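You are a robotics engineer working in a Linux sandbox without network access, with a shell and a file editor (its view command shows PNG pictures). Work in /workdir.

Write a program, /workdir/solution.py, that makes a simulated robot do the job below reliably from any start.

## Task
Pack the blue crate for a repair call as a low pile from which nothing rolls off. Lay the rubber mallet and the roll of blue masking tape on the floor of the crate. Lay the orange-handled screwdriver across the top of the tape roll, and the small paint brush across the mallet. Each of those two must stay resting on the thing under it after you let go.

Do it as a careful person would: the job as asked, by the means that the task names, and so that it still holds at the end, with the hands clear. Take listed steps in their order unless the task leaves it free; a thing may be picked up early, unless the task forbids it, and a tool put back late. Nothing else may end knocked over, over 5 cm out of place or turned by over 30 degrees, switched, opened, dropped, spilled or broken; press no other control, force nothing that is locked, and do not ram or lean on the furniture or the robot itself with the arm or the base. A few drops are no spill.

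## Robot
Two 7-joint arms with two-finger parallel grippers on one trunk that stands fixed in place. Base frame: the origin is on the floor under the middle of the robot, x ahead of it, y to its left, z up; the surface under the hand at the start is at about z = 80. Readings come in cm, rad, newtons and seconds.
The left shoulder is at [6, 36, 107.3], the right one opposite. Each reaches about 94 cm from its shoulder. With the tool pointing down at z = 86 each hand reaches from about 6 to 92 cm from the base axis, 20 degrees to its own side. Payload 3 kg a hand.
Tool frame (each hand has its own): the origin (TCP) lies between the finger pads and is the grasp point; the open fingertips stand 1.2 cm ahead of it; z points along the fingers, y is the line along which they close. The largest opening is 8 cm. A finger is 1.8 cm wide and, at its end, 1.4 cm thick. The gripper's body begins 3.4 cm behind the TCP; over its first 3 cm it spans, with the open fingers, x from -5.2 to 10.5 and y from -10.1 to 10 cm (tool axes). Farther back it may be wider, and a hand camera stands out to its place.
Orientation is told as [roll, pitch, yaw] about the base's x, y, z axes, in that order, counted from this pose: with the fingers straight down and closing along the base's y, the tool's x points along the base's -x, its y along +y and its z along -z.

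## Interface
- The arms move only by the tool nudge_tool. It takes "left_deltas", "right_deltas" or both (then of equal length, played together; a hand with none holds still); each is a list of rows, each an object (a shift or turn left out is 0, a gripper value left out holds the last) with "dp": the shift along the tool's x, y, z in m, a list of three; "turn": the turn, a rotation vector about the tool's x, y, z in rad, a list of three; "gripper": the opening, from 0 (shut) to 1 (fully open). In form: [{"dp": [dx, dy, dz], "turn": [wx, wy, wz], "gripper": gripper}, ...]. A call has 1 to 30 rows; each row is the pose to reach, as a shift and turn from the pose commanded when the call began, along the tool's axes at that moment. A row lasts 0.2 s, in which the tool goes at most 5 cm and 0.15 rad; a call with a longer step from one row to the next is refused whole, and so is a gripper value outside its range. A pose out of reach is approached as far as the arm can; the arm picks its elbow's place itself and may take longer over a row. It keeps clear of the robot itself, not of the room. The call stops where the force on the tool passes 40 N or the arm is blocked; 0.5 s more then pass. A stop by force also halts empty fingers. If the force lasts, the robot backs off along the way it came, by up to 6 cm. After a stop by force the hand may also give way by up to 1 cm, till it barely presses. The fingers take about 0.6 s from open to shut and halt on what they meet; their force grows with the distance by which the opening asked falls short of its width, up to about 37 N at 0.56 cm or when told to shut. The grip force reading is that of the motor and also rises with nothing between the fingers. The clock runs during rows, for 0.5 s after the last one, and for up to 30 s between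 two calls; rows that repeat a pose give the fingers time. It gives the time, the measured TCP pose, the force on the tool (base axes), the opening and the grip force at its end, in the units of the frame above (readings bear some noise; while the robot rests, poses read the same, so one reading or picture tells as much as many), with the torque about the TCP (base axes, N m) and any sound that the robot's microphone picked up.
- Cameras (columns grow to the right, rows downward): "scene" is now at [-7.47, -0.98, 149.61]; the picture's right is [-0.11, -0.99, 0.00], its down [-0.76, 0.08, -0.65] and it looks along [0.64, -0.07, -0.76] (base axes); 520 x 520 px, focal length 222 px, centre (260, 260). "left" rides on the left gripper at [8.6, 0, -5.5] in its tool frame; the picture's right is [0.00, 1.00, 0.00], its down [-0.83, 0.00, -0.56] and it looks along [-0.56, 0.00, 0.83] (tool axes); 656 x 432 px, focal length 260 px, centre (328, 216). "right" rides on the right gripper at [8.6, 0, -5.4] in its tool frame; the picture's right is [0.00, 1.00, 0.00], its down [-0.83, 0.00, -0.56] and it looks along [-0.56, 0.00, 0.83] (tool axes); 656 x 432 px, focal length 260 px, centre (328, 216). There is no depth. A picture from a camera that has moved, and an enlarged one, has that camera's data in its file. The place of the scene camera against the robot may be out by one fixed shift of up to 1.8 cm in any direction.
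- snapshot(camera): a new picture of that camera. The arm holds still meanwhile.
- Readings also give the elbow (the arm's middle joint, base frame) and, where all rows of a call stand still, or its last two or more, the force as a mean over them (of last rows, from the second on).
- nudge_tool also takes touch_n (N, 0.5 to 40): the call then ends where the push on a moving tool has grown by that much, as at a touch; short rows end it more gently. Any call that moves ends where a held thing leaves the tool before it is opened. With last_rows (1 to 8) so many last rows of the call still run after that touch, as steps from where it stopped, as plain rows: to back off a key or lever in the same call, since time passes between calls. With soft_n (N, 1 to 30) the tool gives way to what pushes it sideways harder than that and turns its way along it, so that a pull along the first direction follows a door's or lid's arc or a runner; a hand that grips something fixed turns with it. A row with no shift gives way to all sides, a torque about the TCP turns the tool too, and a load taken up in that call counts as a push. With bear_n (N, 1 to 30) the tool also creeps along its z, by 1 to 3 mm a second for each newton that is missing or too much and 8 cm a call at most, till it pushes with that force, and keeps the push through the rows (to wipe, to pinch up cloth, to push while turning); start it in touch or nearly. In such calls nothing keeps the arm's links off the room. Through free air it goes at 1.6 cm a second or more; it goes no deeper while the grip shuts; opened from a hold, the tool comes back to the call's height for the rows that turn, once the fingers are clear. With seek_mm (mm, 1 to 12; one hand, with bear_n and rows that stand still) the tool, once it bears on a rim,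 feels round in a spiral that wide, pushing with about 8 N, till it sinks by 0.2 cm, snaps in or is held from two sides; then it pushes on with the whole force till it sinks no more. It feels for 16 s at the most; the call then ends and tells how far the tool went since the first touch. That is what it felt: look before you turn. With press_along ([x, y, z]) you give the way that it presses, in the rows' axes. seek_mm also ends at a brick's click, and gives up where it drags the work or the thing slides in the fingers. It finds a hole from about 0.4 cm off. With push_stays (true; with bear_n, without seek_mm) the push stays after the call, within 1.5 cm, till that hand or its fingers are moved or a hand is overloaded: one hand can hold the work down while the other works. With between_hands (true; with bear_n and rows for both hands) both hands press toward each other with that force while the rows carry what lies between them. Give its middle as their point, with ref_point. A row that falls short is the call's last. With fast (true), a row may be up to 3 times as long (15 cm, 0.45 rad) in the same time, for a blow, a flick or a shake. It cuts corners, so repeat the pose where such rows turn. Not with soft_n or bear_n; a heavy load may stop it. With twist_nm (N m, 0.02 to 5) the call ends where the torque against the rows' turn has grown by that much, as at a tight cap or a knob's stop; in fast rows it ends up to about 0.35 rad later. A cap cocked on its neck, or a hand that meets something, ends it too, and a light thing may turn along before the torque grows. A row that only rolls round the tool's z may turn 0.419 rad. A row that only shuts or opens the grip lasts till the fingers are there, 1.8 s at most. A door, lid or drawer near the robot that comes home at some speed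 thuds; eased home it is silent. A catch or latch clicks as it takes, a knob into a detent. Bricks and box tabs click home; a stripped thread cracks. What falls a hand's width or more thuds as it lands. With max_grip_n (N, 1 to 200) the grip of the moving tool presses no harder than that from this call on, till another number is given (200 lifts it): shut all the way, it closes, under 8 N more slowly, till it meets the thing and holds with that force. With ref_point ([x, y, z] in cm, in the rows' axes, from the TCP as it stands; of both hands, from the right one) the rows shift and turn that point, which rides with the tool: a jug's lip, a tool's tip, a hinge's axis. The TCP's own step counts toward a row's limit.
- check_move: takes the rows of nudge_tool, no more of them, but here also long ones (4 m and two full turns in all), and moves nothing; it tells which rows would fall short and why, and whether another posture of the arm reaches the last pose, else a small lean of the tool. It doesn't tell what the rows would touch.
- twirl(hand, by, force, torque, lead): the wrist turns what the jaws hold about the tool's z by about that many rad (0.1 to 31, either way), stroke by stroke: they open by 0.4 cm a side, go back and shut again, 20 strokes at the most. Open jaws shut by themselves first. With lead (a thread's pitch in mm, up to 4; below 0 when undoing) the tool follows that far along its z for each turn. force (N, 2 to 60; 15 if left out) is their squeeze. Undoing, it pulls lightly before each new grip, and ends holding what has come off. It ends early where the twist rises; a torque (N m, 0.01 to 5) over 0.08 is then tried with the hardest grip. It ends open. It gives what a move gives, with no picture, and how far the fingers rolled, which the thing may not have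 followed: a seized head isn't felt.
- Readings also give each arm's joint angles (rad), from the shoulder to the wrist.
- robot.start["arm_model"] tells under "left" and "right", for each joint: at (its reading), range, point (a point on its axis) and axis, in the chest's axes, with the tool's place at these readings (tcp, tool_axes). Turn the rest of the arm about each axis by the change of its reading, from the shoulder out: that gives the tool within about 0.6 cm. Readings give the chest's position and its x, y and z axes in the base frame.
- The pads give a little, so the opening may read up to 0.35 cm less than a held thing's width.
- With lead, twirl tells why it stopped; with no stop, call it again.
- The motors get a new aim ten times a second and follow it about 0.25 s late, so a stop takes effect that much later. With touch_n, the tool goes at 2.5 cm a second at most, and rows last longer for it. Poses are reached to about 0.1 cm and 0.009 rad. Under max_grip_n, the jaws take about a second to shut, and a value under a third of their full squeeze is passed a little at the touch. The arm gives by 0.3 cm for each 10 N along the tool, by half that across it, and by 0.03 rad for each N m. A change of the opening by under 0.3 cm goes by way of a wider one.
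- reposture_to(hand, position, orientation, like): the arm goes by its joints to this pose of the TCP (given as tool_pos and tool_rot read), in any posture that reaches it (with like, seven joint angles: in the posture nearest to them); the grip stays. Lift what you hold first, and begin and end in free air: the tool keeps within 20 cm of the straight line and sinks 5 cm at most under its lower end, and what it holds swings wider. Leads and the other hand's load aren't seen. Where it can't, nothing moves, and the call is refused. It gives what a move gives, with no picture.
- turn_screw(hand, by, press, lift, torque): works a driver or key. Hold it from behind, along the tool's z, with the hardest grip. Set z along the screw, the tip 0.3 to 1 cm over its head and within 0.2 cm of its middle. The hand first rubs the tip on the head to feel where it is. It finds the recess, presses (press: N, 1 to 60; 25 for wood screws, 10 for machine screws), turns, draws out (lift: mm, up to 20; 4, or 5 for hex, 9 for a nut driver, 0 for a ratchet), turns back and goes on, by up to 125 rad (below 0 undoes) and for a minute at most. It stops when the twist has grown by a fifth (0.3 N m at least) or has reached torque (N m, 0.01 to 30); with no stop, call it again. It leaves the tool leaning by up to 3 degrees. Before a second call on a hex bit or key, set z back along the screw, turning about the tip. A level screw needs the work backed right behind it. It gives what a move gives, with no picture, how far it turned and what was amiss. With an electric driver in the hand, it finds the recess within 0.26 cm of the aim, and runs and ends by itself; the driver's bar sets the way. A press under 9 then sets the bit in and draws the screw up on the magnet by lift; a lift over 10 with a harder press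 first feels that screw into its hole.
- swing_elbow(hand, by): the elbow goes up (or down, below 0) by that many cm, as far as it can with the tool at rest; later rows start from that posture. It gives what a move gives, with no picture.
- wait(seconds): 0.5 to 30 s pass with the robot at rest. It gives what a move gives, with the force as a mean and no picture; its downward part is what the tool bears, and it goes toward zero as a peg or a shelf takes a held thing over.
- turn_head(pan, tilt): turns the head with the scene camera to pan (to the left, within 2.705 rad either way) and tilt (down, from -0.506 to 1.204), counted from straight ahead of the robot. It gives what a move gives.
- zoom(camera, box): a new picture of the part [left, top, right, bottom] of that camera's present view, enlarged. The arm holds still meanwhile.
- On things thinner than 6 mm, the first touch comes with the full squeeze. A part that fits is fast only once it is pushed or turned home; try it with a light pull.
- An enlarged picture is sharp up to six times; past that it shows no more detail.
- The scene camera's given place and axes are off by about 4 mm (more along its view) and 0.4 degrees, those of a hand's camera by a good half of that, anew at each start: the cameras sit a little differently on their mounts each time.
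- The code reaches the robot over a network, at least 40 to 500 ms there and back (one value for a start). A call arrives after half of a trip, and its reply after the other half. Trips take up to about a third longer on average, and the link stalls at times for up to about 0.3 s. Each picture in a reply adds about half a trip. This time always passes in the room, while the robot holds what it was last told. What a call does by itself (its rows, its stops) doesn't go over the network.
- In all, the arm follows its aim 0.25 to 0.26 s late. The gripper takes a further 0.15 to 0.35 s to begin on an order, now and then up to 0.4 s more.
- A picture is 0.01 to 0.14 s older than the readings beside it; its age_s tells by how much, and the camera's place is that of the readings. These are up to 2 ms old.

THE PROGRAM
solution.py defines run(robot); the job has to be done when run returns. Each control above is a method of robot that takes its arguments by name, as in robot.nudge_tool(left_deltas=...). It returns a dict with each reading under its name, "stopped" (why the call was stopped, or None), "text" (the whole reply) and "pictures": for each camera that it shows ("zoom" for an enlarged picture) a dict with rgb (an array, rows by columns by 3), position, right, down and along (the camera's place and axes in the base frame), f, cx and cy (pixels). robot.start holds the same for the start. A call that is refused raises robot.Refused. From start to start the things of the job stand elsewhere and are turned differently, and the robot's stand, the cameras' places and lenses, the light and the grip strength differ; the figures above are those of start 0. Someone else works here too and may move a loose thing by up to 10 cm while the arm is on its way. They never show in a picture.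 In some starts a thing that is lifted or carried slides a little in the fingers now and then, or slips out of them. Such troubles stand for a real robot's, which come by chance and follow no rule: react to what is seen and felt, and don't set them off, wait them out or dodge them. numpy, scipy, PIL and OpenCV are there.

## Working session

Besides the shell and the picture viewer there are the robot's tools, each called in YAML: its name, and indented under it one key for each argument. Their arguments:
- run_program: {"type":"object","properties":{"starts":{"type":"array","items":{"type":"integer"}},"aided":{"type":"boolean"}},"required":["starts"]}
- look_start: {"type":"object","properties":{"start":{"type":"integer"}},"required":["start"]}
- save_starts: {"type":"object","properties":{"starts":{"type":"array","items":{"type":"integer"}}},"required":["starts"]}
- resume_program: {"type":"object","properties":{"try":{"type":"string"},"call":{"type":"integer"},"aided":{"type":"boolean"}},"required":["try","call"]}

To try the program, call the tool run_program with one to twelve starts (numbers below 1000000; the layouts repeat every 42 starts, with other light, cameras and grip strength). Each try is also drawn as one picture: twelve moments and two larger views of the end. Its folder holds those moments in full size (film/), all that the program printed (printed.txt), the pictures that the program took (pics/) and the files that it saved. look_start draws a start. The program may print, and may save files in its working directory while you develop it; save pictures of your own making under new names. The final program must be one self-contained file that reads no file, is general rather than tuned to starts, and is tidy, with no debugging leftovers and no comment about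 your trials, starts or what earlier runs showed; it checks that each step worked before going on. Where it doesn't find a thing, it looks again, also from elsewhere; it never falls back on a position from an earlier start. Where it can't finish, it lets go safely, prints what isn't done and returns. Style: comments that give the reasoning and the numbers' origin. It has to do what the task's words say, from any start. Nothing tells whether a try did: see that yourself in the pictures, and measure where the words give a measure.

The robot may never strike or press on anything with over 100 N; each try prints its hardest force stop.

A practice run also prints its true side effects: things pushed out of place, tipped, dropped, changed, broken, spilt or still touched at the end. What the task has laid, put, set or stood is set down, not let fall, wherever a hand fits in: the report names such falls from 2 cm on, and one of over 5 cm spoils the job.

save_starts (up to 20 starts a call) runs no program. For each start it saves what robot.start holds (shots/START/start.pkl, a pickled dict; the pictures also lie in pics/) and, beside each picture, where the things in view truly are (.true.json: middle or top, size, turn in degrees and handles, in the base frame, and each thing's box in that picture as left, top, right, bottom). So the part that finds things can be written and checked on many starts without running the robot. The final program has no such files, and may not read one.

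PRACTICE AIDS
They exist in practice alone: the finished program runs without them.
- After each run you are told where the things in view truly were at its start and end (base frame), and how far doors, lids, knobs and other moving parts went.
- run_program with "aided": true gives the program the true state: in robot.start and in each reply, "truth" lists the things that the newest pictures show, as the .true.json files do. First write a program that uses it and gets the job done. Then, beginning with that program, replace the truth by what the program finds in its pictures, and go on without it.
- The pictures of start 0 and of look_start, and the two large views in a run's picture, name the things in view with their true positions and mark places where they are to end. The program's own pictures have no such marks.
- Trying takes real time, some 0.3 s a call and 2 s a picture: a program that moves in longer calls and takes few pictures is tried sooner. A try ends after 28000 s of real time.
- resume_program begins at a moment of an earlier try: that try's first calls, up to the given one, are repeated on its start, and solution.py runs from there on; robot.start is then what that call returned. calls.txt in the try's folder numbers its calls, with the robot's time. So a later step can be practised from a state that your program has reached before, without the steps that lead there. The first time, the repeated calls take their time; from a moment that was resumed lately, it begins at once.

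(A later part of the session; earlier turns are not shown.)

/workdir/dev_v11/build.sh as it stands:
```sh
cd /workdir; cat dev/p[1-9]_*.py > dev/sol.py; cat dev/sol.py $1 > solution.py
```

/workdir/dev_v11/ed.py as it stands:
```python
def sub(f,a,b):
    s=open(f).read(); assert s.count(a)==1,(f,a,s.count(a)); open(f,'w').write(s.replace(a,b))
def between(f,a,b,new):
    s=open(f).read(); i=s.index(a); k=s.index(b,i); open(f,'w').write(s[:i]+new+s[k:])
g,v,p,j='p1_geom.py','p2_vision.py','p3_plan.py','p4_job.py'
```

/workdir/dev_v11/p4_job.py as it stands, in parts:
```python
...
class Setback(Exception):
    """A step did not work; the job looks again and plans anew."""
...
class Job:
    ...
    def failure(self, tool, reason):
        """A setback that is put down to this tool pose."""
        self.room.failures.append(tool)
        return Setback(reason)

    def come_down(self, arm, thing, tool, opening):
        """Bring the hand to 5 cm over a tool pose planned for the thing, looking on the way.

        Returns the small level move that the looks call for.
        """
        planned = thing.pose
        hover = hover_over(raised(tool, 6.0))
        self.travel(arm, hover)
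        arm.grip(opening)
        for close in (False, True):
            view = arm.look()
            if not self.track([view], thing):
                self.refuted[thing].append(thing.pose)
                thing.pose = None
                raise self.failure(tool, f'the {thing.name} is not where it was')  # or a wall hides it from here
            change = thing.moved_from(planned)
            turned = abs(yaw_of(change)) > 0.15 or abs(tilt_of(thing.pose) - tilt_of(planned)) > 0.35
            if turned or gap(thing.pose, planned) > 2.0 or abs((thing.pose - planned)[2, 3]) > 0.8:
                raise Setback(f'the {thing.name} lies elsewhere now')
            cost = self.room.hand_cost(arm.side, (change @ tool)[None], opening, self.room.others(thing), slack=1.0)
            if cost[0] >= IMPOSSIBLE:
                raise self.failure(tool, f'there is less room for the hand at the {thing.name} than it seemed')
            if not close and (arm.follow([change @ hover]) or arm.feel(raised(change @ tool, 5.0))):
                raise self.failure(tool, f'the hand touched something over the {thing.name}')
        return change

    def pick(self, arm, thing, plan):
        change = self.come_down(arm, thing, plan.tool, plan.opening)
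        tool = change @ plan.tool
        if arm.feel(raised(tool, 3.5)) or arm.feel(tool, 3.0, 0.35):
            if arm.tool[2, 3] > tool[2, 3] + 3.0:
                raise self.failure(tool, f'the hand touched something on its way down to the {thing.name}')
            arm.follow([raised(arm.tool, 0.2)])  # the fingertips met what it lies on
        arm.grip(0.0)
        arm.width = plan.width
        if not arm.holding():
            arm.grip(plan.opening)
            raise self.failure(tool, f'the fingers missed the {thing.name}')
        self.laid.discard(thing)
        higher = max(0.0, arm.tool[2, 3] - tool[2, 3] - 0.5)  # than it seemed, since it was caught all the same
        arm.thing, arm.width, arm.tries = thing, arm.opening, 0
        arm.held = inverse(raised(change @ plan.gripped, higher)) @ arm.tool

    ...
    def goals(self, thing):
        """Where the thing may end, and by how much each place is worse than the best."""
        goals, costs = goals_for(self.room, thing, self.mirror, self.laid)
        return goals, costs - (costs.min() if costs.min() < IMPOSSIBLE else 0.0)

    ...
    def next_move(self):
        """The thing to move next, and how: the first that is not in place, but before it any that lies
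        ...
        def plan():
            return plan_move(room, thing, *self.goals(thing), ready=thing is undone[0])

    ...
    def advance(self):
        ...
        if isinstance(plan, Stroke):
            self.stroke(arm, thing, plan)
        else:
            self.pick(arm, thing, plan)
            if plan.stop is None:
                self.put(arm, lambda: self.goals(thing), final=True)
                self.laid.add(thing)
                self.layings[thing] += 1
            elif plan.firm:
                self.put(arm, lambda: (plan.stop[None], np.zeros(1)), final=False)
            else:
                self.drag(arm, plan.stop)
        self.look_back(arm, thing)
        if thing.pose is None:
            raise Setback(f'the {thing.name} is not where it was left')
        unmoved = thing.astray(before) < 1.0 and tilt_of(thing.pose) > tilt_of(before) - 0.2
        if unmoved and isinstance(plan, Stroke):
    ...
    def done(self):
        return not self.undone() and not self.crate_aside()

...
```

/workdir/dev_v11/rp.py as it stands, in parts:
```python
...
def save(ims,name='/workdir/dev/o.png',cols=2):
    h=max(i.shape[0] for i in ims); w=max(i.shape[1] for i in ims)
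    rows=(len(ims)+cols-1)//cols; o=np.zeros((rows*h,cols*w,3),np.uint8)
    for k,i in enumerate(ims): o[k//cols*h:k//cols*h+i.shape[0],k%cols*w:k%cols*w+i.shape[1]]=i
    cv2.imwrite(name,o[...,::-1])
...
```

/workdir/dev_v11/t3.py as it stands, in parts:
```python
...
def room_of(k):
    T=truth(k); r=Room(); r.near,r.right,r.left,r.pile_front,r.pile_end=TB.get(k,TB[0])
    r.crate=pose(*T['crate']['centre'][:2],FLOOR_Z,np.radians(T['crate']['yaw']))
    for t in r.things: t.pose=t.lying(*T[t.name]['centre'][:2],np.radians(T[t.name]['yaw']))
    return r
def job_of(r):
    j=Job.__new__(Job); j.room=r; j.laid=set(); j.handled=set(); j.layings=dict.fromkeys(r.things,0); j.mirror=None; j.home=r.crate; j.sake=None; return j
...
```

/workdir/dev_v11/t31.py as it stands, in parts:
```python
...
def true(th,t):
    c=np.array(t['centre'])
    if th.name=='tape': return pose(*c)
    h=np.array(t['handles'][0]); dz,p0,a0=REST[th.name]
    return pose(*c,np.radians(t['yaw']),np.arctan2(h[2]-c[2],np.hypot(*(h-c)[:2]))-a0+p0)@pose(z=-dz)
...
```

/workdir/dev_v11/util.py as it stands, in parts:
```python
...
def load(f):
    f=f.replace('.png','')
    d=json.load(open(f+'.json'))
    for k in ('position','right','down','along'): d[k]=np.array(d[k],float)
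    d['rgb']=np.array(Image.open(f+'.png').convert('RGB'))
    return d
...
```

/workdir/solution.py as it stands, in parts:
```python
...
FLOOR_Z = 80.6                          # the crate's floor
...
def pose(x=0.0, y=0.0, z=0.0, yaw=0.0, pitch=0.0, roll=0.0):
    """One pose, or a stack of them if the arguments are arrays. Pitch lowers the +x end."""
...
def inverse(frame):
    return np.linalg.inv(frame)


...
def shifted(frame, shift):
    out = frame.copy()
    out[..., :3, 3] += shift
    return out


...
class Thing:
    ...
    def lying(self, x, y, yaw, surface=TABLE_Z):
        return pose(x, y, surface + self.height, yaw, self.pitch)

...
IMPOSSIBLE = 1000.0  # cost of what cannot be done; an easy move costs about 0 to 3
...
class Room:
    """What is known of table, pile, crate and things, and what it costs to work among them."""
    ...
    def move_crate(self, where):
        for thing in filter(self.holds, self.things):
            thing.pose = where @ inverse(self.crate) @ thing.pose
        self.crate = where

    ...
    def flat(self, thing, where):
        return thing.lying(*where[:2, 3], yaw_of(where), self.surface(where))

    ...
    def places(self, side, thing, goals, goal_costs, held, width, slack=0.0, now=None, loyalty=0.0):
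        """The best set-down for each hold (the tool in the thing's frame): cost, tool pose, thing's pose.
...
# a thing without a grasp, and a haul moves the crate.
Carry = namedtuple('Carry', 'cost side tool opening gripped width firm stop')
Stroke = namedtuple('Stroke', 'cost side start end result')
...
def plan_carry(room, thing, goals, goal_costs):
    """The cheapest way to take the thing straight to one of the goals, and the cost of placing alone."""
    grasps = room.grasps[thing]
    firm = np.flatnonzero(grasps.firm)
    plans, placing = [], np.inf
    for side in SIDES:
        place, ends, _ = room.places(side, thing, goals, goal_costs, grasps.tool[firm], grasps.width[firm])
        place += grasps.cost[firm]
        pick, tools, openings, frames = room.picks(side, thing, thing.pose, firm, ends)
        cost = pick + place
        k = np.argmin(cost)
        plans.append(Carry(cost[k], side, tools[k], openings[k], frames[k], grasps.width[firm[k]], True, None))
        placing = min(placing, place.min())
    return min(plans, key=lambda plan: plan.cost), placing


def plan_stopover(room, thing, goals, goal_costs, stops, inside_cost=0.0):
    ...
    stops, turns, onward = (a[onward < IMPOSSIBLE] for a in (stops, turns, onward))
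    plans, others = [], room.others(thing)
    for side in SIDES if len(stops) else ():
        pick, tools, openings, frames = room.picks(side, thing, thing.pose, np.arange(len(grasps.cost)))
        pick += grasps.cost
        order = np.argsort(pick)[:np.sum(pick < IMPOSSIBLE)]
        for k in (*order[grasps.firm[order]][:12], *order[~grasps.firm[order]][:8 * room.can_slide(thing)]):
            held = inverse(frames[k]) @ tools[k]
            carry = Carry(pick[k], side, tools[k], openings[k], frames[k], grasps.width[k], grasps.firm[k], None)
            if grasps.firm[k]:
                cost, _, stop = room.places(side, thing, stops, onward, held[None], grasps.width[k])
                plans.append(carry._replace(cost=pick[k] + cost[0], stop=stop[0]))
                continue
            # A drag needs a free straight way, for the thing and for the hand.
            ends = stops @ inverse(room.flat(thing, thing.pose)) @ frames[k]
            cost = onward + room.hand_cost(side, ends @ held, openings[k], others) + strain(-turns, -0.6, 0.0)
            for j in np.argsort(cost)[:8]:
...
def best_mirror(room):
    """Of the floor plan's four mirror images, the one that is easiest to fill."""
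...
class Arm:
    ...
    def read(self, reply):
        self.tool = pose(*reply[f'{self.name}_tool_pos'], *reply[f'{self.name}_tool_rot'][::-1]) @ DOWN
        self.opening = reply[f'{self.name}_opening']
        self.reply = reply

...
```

```bash
cd /workdir/dev && python - <<'EOF'
from ed import *
sub(p, "Carry = namedtuple('Carry', 'cost side tool opening gripped width firm stop')",
       "Carry = namedtuple('Carry', 'cost side tool opening gripped grasp stop')")
sub(p, "plans.append(Carry(cost[k], side, tools[k], openings[k], frames[k], grasps.width[firm[k]], True, None))",
       "plans.append(Carry(cost[k], side, tools[k], openings[k], frames[k], firm[k], None))")
sub(p, "carry = Carry(pick[k], side, tools[k], openings[k], frames[k], grasps.width[k], grasps.firm[k], None)",
       "carry = Carry(pick[k], side, tools[k], openings[k], frames[k], k, None)")
sub(j, """        arm.width = plan.width
""", """        grasps = self.room.grasps[thing]
        grasps.cost[plan.grasp] += 2.0  # so that a move which has to be made again is made with another hold
        arm.width = grasps.width[plan.grasp]
""")
sub(j, "elif plan.firm:", "elif self.room.grasps[thing].firm[plan.grasp]:")
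sub(j, "raise Setback(f'the {thing.name} lies elsewhere now')", "raise self.failure(tool, f'the {thing.name} lies elsewhere now')")
EOF
bash build.sh; grep -n "\.width\|\.firm" p4_job.py; diff ../solution.py solution_clean_046.py
cat > t45.py <<'EOF'
from t3 import *
def lay38():
    r=Room(); r.near,r.right,r.left,r.pile_front,r.pile_end=47,-45.5,47.5,100,-31.5
    r.crate=pose(74.3,-4.55,FLOOR_Z,np.radians(20.3))
    for t,(x,y,a) in zip(r.things,((79.9,25,180),(89,38.4,8),(89.2,-37.6,28),(59.9,-35.7,43))): t.pose=t.lying(x,y,np.radians(a))
    return r
def sim(a):
    k,bias,vary=a
    r=lay38() if k==38 else room_of(k); j=job_of(r); line=''
    def see(t,true): t.true=true; t.pose=true@pose(pitch=bias*(t is not r.tape))
    for t in r.things: see(t,t.pose)
    for it in range(16):
        if len(j.laid)==4 and j.done(): return f'{a} OK {line}'
        if not j.laid: j.mirror=best_mirror(r)
        try: t,p=j.next_move()
        except Setback as e: return f'{a} NONE {e} {line}'
        if isinstance(p,Haul): j.sake=t; r.move_crate(shifted(r.crate,p.shift)); line+=' haul'; continue
        j.laid.discard(t); line+=f' {t.name[:2]}{"LR"[p.side<0]}{p.cost:.0f}'
        if isinstance(p,Stroke): see(t,r.flat(t,p.result)); line+='s'; continue
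        g=r.grasps[t]; g.cost[p.grasp]+=2.0*vary
        if p.stop is not None: see(t,r.flat(t,p.stop)); line+='>'; continue
        held=inverse(p.gripped@pose(pitch=-bias*(t is not r.tape)))@p.tool
        c,_,goal=r.places(p.side,t,*j.goals(t),held[None],g.width[p.grasp],slack=0.7)
        if c[0]>=IMPOSSIBLE: line+='!'; continue
        t.pose=goal[0]; j.laid.add(t); j.layings[t]+=1
    return f'{a} STUCK {line}'
if __name__=='__main__':
    from multiprocessing import Pool
    import os
    jobs=[(38,0.05,0),(38,0.05,1),(38,0.08,1),(38,-0.06,1)]+[(k,b,1) for k in range(20) for b in (0.07,-0.07)]
    for l in Pool(os.cpu_count()).imap(sim,jobs): print(l,flush=True)
EOF
nproc; time OMP_NUM_THREADS=1 PYTHONPATH=.:$PYTHONPATH timeout 500 python t45.py
```

```text
14:        self.width = 0.0   # how wide the thing is there,
67:        return abs(self.opening - self.width) < min(0.5 + 0.1 * self.width, 0.55 * self.width)
373:        arm.width = grasps.width[plan.grasp]
379:        arm.thing, arm.width, arm.tries = thing, arm.opening, 0
384:        cost, tool, goal = self.room.places(arm.side, arm.thing, goals, costs, arm.held[None], arm.width,
590:            elif self.room.grasps[thing].firm[plan.grasp]:
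1002c1002
< Carry = namedtuple('Carry', 'cost side tool opening gripped grasp stop')
---
> Carry = namedtuple('Carry', 'cost side tool opening gripped width firm stop')
1019c1019
<         plans.append(Carry(cost[k], side, tools[k], openings[k], frames[k], firm[k], None))
---
>         plans.append(Carry(cost[k], side, tools[k], openings[k], frames[k], grasps.width[firm[k]], True, None))
1045c1045
<             carry = Carry(pick[k], side, tools[k], openings[k], frames[k], k, None)
---
>             carry = Carry(pick[k], side, tools[k], openings[k], frames[k], grasps.width[k], grasps.firm[k], None)
1615c1615
<                 raise self.failure(tool, f'the {thing.name} lies elsewhere now')
---
>                 raise Setback(f'the {thing.name} lies elsewhere now')
1631,1633c1631
<         grasps = self.room.grasps[thing]
<         grasps.cost[plan.grasp] += 2.0  # so that a move which has to be made again is made with another hold
<         arm.width = grasps.width[plan.grasp]
---
>         arm.width = plan.width
1850c1848
<             elif self.room.grasps[thing].firm[plan.grasp]:
---
>             elif plan.firm:
2
(38, 0.05, 0) STUCK  maL4! maL4! maL4! maL4! maL4! maL4! maL4! maL4! maL4! maL4! maL4! maL4! maL4! maL4! maL4! maL4!
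(38, 0.05, 1) OK  maL4! maL4 taL2 scR3 brR1
(38, 0.08, 1) OK  maL4! maL4 taL2 scR3 brR1
(38, -0.06, 1) OK  maL4 taL2 scR3 brR1
(0, 0.07, 1) NONE the mallet lies where neither hand can get at it 
(0, -0.07, 1) OK  maL13> maL1 taL0 scR5 brR10s brR4
(1, 0.07, 1) OK  maL6> maR2 taL1 scR2 brR1
(1, -0.07, 1) OK  maL6> maR3 taL1 scR2 brR1
(2, 0.07, 1) OK  maL4 taL0 scR0 brR1
(2, -0.07, 1) OK  maL4 taL0 scR1 brR1
(3, 0.07, 1) OK  maL2! maL2 taL0 scR2 brR1
(3, -0.07, 1) OK  maL2 taL0 scR3 brR1
(4, 0.07, 1) OK  maL3 taL4> taR0 scR3 brR2
(4, -0.07, 1) OK  maL5> maR3 taL1 scR5 brR1
(5, 0.07, 1) OK  maL3! maL3! maL4 taL1 scR11 brR1
(5, -0.07, 1) OK  maL3 taL1 scR21s scR6 brR0
(6, 0.07, 1) OK  maL4 taL0 brR2> scR26s scR17s scR3 brR2
(6, -0.07, 1) OK  maL4 taL0 brR2> scR26s scR18s scR13s scR4 brR1
(7, 0.07, 1) OK  maR2 taR5 scR2 brR1
(7, -0.07, 1) OK  maR4 taR5 scR3 brR1
(8, 0.07, 1) OK  maR4 taL0 scR9> scR1 brR1
(8, -0.07, 1) OK  maR4 taL0 scR7> scR1 brR1
(9, 0.07, 1) OK  maL6> maR2 taR1 scR12s scR11> scR2 brR1
(9, -0.07, 1) OK  maL6> maR2 taR1 scR13> scR2 brR2
(10, 0.07, 1) OK  maL1 taL6> taR1 scR8 brR1
(10, -0.07, 1) OK  maL1 taL6> taR1 scR12 brR1
(11, 0.07, 1) OK  maL2 taL1 scR1 brR1
(11, -0.07, 1) OK  maL2 taL1 scR1 brR1
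(12, 0.07, 1) OK  maL5! maL6! maL6! maL7! maL1 taL3 scR2 brR4
(12, -0.07, 1) OK  maL1 taL3 scR2 brR3
(13, 0.07, 1) OK  maL1 taL1 scR24s scR16s scR4 brR2
(13, -0.07, 1) OK  maL1 taL1 scR25s scR16s scR6 brR2
(14, 0.07, 1) OK  maL9> maR1 taL7> taR2 scR12 brR1
(14, -0.07, 1) OK  maL9> maR1 taL7> taR2 scR13s scR4 brR1
(15, 0.07, 1) OK  maR1 taL3 scR1 brR1
(15, -0.07, 1) OK  maR2 taL3 scR2 brR0
(16, 0.07, 1) OK  maR6 taL1 scR7 brR1
(16, -0.07, 1) OK  maR8 taL1 scR10s scR3 brR2
(17, 0.07, 1) OK  maL10> maR4 taL1 scR13> scR2 brR1
(17, -0.07, 1) OK  maL10> maR4 taL1 scR11> scR3 brR1
(18, 0.07, 1) OK  maL1 taL3 scR3 brR3
(18, -0.07, 1) OK  maL1 taL3 scR3 brR3
(19, 0.07, 1) OK  maL5 taL1 scR9 brR1
(19, -0.07, 1) OK  maL4 taL1 scR8> scR1 brR1
real	2m52.678s
user	5m25.514s
sys	0m5.584s
```

```bash
cd /workdir; wc -l solution.py; awk 'length>120' solution.py | wc -l; python3 -c "import ast;ast.parse(open('solution.py').read())"; diff dev/solution_clean_046.py solution.py; grep -n "open(\|np.save\|imwrite\|truth" solution.py
```

```text
1953 solution.py
0
1002c1002
< Carry = namedtuple('Carry', 'cost side tool opening gripped width firm stop')
---
> Carry = namedtuple('Carry', 'cost side tool opening gripped grasp stop')
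1019c1019
<         plans.append(Carry(cost[k], side, tools[k], openings[k], frames[k], grasps.width[firm[k]], True, None))
---
>         plans.append(Carry(cost[k], side, tools[k], openings[k], frames[k], firm[k], None))
1045c1045
<             carry = Carry(pick[k], side, tools[k], openings[k], frames[k], grasps.width[k], grasps.firm[k], None)
---
>             carry = Carry(pick[k], side, tools[k], openings[k], frames[k], k, None)
1615c1615
<                 raise Setback(f'the {thing.name} lies elsewhere now')
---
>                 raise self.failure(tool, f'the {thing.name} lies elsewhere now')
1631c1631,1633
<         arm.width = plan.width
---
>         grasps = self.room.grasps[thing]
>         grasps.cost[plan.grasp] += 2.0  # so that a move which has to be made again is made with another hold
>         arm.width = grasps.width[plan.grasp]
1848c1850
<             elif plan.firm:
---
>             elif self.room.grasps[thing].firm[plan.grasp]:
```

run_program:
  starts: [80,122,74,75,76,77,78,79,81,82,83]

```text
start 80: the program ran to its end; ended at 313 s after 157 calls; force stops 0; side effects: none; picture: runs/048_start80/film.png
truly, at the start (base frame, cm): rubber mallet middle [79.9, 25.0, 82.9], turned -180.0 degrees; blue crate top [74.5, -4.5, 80.6], turned 20.0 degrees; masking tape middle [89.0, 38.4, 81.2], turned 8.0 degrees; cross screwdriver middle [89.2, -37.6, 81.5], turned 28.0 degrees; paint brush middle [59.9, -35.7, 80.6], turned 43.0 degrees; blue crate middle [74.5, -4.5, 87.5], turned 20.0 degrees
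truly, at the end (base frame, cm): rubber mallet middle [73.4, -0.6, 83.5], turned -1.0 degrees; blue crate top [74.5, -4.5, 80.6], turned 20.0 degrees; masking tape middle [67.7, -9.2, 81.8], turned -42.0 degrees; cross screwdriver middle [70.8, -10.2, 84.1], turned -21.0 degrees; paint brush middle [75.6, -0.8, 84.3], turned 90.0 degrees
Trying again: the mallet cannot be put there as it is held.
Packed: mallet and tape on the floor of the crate, screwdriver on the tape, brush on the mallet.

start 122: the program ran to its end; ended at 346 s after 172 calls; force stops 0; side effects: none; picture: runs/048_start122/film.png
truly, at the start (base frame, cm): rubber mallet middle [79.9, 25.0, 82.9], turned -180.0 degrees; blue crate top [74.5, -4.5, 80.6], turned 20.0 degrees; masking tape middle [89.0, 38.4, 81.2], turned 8.0 degrees; cross screwdriver middle [89.2, -37.6, 81.5], turned 28.0 degrees; paint brush middle [59.9, -35.7, 80.6], turned 43.0 degrees; blue crate middle [74.5, -4.5, 87.5], turned 20.0 degrees
truly, at the end (base frame, cm): rubber mallet middle [73.2, -0.6, 83.5], turned -1.0 degrees; blue crate top [74.5, -4.5, 80.6], turned 20.0 degrees; masking tape middle [67.7, -9.5, 81.8], turned -47.0 degrees; cross screwdriver middle [64.6, -7.8, 84.0], turned 149.0 degrees; paint brush middle [76.5, -1.0, 84.3], turned 90.0 degrees
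Trying again: the mallet cannot be put there as it is held.
Trying again: the screwdriver lies elsewhere now.
Packed: mallet and tape on the floor of the crate, screwdriver on the tape, brush on the mallet.

start 74: the program ran to its end; ended at 267 s after 131 calls; force stops 0; side effects: none; picture: runs/048_start74/film.png
truly, at the start (base frame, cm): rubber mallet middle [81.3, 20.0, 82.9], turned -180.0 degrees; blue crate top [73.4, -5.9, 80.6], turned 168.0 degrees; masking tape middle [81.3, 32.0, 81.2], turned 90.0 degrees; cross screwdriver middle [77.9, -43.6, 81.5], turned 3.0 degrees; paint brush middle [76.0, -34.5, 80.6], turned 7.0 degrees; blue crate middle [73.4, -5.9, 87.5], turned 168.0 degrees
truly, at the end (base frame, cm): rubber mallet middle [74.2, -1.6, 83.5], turned -33.0 degrees; blue crate top [73.4, -5.9, 80.6], turned 168.0 degrees; masking tape middle [65.1, -6.4, 81.8], turned 108.0 degrees; cross screwdriver middle [67.1, -8.6, 84.1], turned -45.0 degrees; paint brush middle [77.1, -3.5, 84.3], turned 57.0 degrees
Packed: mallet and tape on the floor of the crate, screwdriver on the tape, brush on the mallet.

start 75: the program ran to its end; ended at 332 s after 151 calls; force stops 0; side effects: none; picture: runs/048_start75/film.png
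truly, at the start (base frame, cm): rubber mallet middle [84.6, 25.0, 82.9], turned -180.0 degrees; blue crate top [73.7, -6.1, 80.6], turned -41.0 degrees; masking tape middle [74.5, 38.2, 81.2], turned -82.0 degrees; cross screwdriver middle [94.4, -43.5, 81.5], turned 62.0 degrees; paint brush middle [76.2, -44.7, 80.6], turned 29.0 degrees; blue crate middle [73.7, -6.1, 87.5], turned -41.0 degrees
truly, at the end (base frame, cm): rubber mallet middle [75.5, -3.1, 83.5], turned 160.0 degrees; blue crate top [73.7, -6.1, 80.6], turned -41.0 degrees; masking tape middle [78.0, -13.4, 81.8], turned -42.0 degrees; cross screwdriver middle [78.5, -16.4, 84.1], turned -81.0 degrees; paint brush middle [72.4, -2.1, 84.3], turned 70.0 degrees
Packed: mallet and tape on the floor of the crate, screwdriver on the tape, brush on the mallet.

start 76: the program ran to its end; ended at 359 s after 153 calls; force stops 0; side effects: none; picture: runs/048_start76/film.png
truly, at the start (base frame, cm): rubber mallet middle [80.0, 20.0, 82.9], turned -180.0 degrees; blue crate top [61.2, -18.7, 80.6], turned 82.0 degrees; masking tape middle [80.0, 32.0, 81.2], turned 90.0 degrees; cross screwdriver middle [88.8, -40.9, 81.5], turned -130.0 degrees; paint brush middle [66.1, -52.0, 80.6], turned -155.0 degrees; blue crate middle [61.2, -18.7, 87.5], turned 82.0 degrees; wound stator middle [104.4, 11.0, 100.9], turned 88.0 degrees; wound stator middle [104.5, 6.6, 104.6], turned 91.0 degrees; wound stator middle [104.3, 15.4, 97.2], turned -180.0 degrees; wound stator middle [104.5, 2.2, 108.3], turned 179.0 degrees; wound stator middle [104.3, 6.6, 97.2], turned 91.0 degrees; wound stator middle [104.4, 19.8, 93.5], turned 180.0 degrees; wound stator middle [104.4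, 2.2, 100.9], turned 89.0 degrees; wound stator middle [104.5, -2.2, 112.0], turned -179.0 degrees; wound stator middle [104.5, 11.0, 93.5], turned 88.0 degrees
truly, at the end (base frame, cm): rubber mallet middle [65.2, -18.7, 83.5], turned 103.0 degrees; blue crate top [61.2, -18.7, 80.6], turned 82.0 degrees; masking tape middle [57.7, -26.2, 81.8], turned 83.0 degrees; cross screwdriver middle [56.3, -23.2, 84.1], turned 113.0 degrees; paint brush middle [64.7, -15.7, 84.3], turned -168.0 degrees
Packed: mallet and tape on the floor of the crate, screwdriver on the tape, brush on the mallet.

start 77: the program ran to its end; ended at 401 s after 184 calls; force stops 0; side effects: none; picture: runs/048_start77/film.png
truly, at the start (base frame, cm): rubber mallet middle [71.0, 15.4, 82.9], turned -180.0 degrees; blue crate top [67.0, -12.7, 80.6], turned 94.0 degrees; masking tape middle [67.6, 32.6, 81.2], turned -114.0 degrees; cross screwdriver middle [84.7, -48.0, 81.5], turned -143.0 degrees; paint brush middle [59.8, -45.3, 80.6], turned -25.0 degrees; blue crate middle [67.0, -12.7, 87.5], turned 94.0 degrees
truly, at the end (base frame, cm): rubber mallet middle [71.0, -12.1, 83.5], turned 115.0 degrees; blue crate top [67.0, -12.7, 80.6], turned 94.0 degrees; masking tape middle [65.1, -20.9, 81.8], turned -116.0 degrees; cross screwdriver middle [63.0, -18.7, 84.1], turned 135.0 degrees; paint brush middle [69.3, -9.1, 84.3], turned 25.0 degrees
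Trying again: the mallet is not where it was.
Packed: mallet and tape on the floor of the crate, screwdriver on the tape, brush on the mallet.

start 78: the program ran to its end; ended at 592 s after 257 calls; force stops 0; side effects: none; picture: runs/048_start78/film.png
truly, at the start (base frame, cm): rubber mallet middle [71.0, 25.0, 82.9], turned -180.0 degrees; blue crate top [65.0, -6.9, 80.6], turned 86.0 degrees; masking tape middle [71.0, 37.0, 81.2], turned 90.0 degrees; cross screwdriver middle [92.4, -41.3, 81.5], turned -104.0 degrees; paint brush middle [80.4, -43.4, 80.6], turned 57.0 degrees; blue crate middle [65.0, -6.9, 87.5], turned 86.0 degrees
truly, at the end (base frame, cm): rubber mallet middle [69.0, -7.5, 83.5], turned -115.0 degrees; blue crate top [65.0, -6.9, 80.6], turned 86.0 degrees; masking tape middle [63.2, 1.3, 81.8], turned 96.0 degrees; cross screwdriver middle [61.2, -1.1, 84.1], turned -127.0 degrees; paint brush middle [67.3, -10.4, 84.4], turned -24.0 degrees
Trying again: the mallet is not where it was.
Trying again: the screwdriver slipped out of the fingers.
Trying again: the brush slipped out of the fingers.
Packed: mallet and tape on the floor of the crate, screwdriver on the tape, brush on the mallet.

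start 79: the program ran to its end; ended at 620 s after 281 calls; force stops 0; side effects: none; picture: runs/048_start79/film.png
truly, at the start (base frame, cm): rubber mallet middle [76.3, 13.8, 82.9], turned -15.0 degrees; blue crate top [83.4, -18.3, 80.6], turned -90.0 degrees; masking tape middle [71.9, 32.0, 81.2], turned -161.0 degrees; cross screwdriver middle [86.7, -47.3, 81.5], turned -26.0 degrees; paint brush middle [65.6, -43.5, 80.6], turned 13.0 degrees; blue crate middle [83.4, -18.3, 87.5], turned -90.0 degrees
truly, at the end (base frame, cm): rubber mallet middle [87.6, -18.5, 83.5], turned 111.0 degrees; masking tape middle [81.0, -26.0, 81.8], turned 153.0 degrees; cross screwdriver middle [83.6, -28.0, 83.7], turned -42.0 degrees; paint brush middle [86.2, -14.7, 84.3], turned 20.0 degrees
Trying again: the mallet is not where it was.
Trying again: the screwdriver slipped out of the fingers.
Trying again: the screwdriver slipped out of the fingers.
Trying again: the screwdriver slipped out of the fingers.
Trying again: the right hand was stopped as it rose.
Packed: mallet and tape on the floor of the crate, screwdriver on the tape, brush on the mallet.

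start 81: the program ran to its end; ended at 324 s after 160 calls; force stops 0; side effects: none; picture: runs/048_start81/film.png
truly, at the start (base frame, cm): rubber mallet middle [73.4, 15.2, 82.9], turned 174.0 degrees; blue crate top [80.1, -15.9, 80.6], turned 99.0 degrees; masking tape middle [76.6, 32.0, 81.2], turned 90.0 degrees; cross screwdriver middle [71.3, -52.5, 81.5], turned -171.0 degrees; paint brush middle [64.6, -46.0, 80.6], turned -180.0 degrees; blue crate middle [80.1, -15.9, 87.5], turned 99.0 degrees; wound stator middle [104.5, 6.6, 104.6], turned 91.0 degrees; wound stator middle [104.4, 11.0, 100.9], turned 88.0 degrees; wound stator middle [104.5, 2.2, 108.3], turned 179.0 degrees; wound stator middle [104.3, 15.4, 97.2], turned -180.0 degrees
truly, at the end (base frame, cm): rubber mallet middle [83.7, -14.8, 83.5], turned 120.0 degrees; masking tape middle [78.9, -24.0, 81.8], turned 68.0 degrees; cross screwdriver middle [76.7, -21.9, 84.1], turned 135.0 degrees; paint brush middle [82.4, -11.8, 84.3], turned -150.0 degrees
Packed: mallet and tape on the floor of the crate, screwdriver on the tape, brush on the mallet.

start 82: the program ran to its end; ended at 538 s after 271 calls; force stops 0; side effects: none; picture: runs/048_start82/film.png
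truly, at the start (base frame, cm): rubber mallet middle [62.4, 16.8, 82.9], turned 0.0 degrees; blue crate top [65.3, -15.8, 80.6], turned 88.0 degrees; masking tape middle [58.1, 32.1, 81.2], turned -144.0 degrees; cross screwdriver middle [84.8, -32.0, 81.5], turned -86.0 degrees; paint brush middle [63.3, -44.7, 80.6], turned 133.0 degrees; blue crate middle [65.3, -15.8, 87.5], turned 88.0 degrees
truly, at the end (base frame, cm): rubber mallet middle [61.1, -15.5, 83.5], turned -69.0 degrees; masking tape middle [67.5, -7.4, 81.8], turned -147.0 degrees; cross screwdriver middle [69.1, -10.1, 84.1], turned -58.0 degrees; paint brush middle [63.0, -19.6, 84.4], turned -158.0 degrees
Trying again: the screwdriver is not where it was left.
Packed: mallet and tape on the floor of the crate, screwdriver on the tape, brush on the mallet.

start 83: the program ran to its end; ended at 463 s after 206 calls; force stops 0; side effects: none; picture: runs/048_start83/film.png
truly, at the start (base frame, cm): rubber mallet middle [81.1, 20.0, 82.9], turned -180.0 degrees; blue crate top [74.9, -12.5, 80.6], turned -175.0 degrees; masking tape middle [81.1, 32.0, 81.2], turned 90.0 degrees; cross screwdriver middle [92.1, -45.0, 81.5], turned -180.0 degrees; paint brush middle [64.4, -41.1, 80.6], turned -139.0 degrees; blue crate middle [74.9, -12.5, 87.5], turned -175.0 degrees
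truly, at the end (base frame, cm): rubber mallet middle [74.6, -8.5, 83.5], turned -16.0 degrees; blue crate top [74.9, -12.5, 80.6], turned -175.0 degrees; masking tape middle [66.8, -15.7, 81.8], turned 81.0 degrees; cross screwdriver middle [64.2, -13.4, 84.0], turned 134.0 degrees; paint brush middle [77.9, -9.3, 84.3], turned -102.0 degrees
Trying again: the mallet slipped out of the fingers.
Trying again: the mallet lies elsewhere now.
Trying again: the tape slipped out of the fingers.
Trying again: the left hand was stopped as it rose.
Packed: mallet and tape on the floor of the crate, screwdriver on the tape, brush on the mallet.
```

```bash
cd /workdir; cp solution.py dev/solution_clean_048.py; ls runs/048_start80 runs/048_start80/film; python3 -c "
from PIL import Image
im=Image.open('runs/048_start80/film.png');print(im.size)"
```

```text
runs/048_start80:
calls.txt
film
film.png
pics
printed.txt
solution.py

runs/048_start80/film:
00_0s.png
01_34s.png
02_54s.png
03_79s.png
04_97s.png
05_116s.png
06_133s.png
07_161s.png
08_192s.png
09_230s.png
10_270s.png
11_313s.png
(1280, 1000)
```

View /workdir/runs/048_start79/film.png

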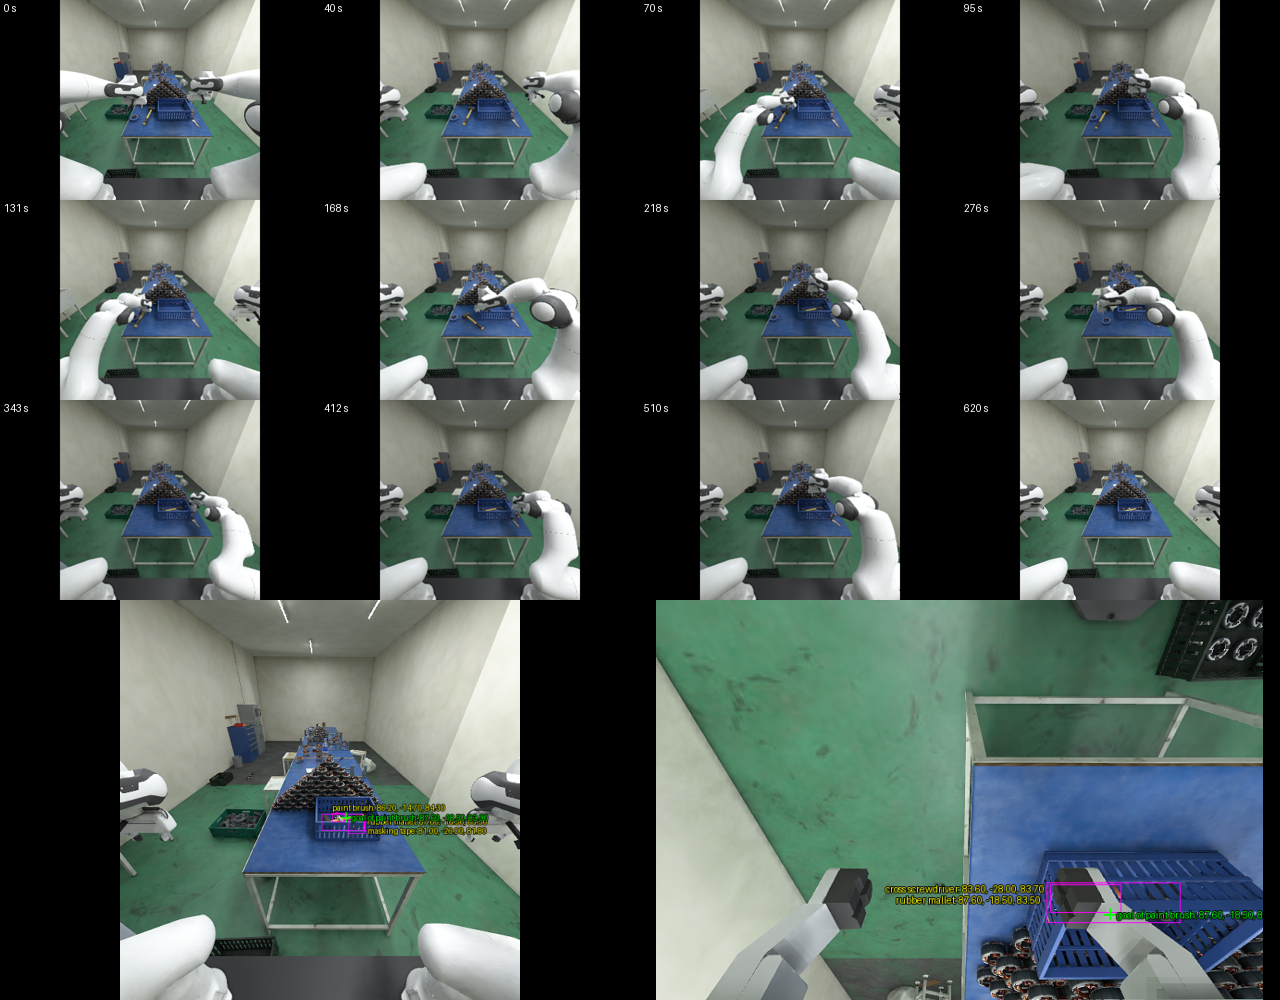

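```bash
cd /workdir; for s in 80 122 74 75 76 77 78 79 81 82 83; do echo $s $(ls runs/048_start$s/pics/*.png | tail -4 | xargs -n1 basename); done; tail -12 runs/048_start79/calls.txt | cut -c1-200
```

```text
80 179_right.png 181_right.png 183_right.png 186_right.png
122 197_right.png 199_right.png 201_right.png 203_right.png
74 151_right.png 154_right.png 156_right.png 158_right.png
75 175_right.png 177_right.png 179_right.png 181_right.png
76 179_right.png 181_right.png 183_right.png 185_right.png
77 212_right.png 214_right.png 216_right.png 218_right.png
78 291_right.png 294_right.png 296_right.png 298_right.png
79 315_right.png 317_right.png 319_right.png 321_right.png
81 184_right.png 186_right.png 188_right.png 190_right.png
82 303_right.png 305_right.png 307_right.png 309_right.png
83 235_right.png 238_right.png 240_right.png 242_right.png
270 600.5 s nudge_tool
271 602.6 s nudge_tool
272 604.9 s nudge_tool
273 606.4 s nudge_tool
274 606.6 s snapshot
275 608.4 s nudge_tool
276 608.6 s snapshot
277 612.0 s nudge_tool
278 612.2 s snapshot
279 615.2 s nudge_tool
280 615.4 s snapshot
281 619.9 s nudge_tool
```

```bash
cd /workdir; python3 - <<'E'
from PIL import Image, ImageDraw
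import glob, json, numpy as np
ends={80:(70.5,-5),122:(70,-5),74:(70,-4),75:(76.5,-8),76:(61.5,-22),77:(68,-16),78:(66,-3),79:(84,-22),81:(81,-19),82:(64,-11),83:(70.5,-12)}
W=Image.new('RGB',(4*420,3*420))
for i,(s,c) in enumerate(ends.items()):
    f=sorted(glob.glob(f'runs/048_start{s}/pics/*.png'))[-3]
    im=Image.open(f).convert('RGB')
    j=json.load(open(f[:-4]+'.json'))
    if i==0: print(j.keys())
    try:
        d=np.array([c[0],c[1],83])-np.array(j['position'])
        z=d@np.array(j['along']);u=j['cx']+j['f']*(d@np.array(j['right']))/z;v=j['cy']+j['f']*(d@np.array(j['down']))/z
        r=j['f']*21/z
        im=im.crop((int(u-r),int(v-r),int(u+r),int(v+r)))
    except Exception as e: print(e)
    im=im.resize((420,420),Image.LANCZOS)
    ImageDraw.Draw(im).text((4,4),str(s),fill=(255,255,0))
    W.paste(im,((i%4)*420,(i//4)*420))
W.save('dev/ends_048.png')
E
```

```text
dict_keys(['position', 'right', 'down', 'along', 'f', 'cx', 'cy', 'age_s'])
```

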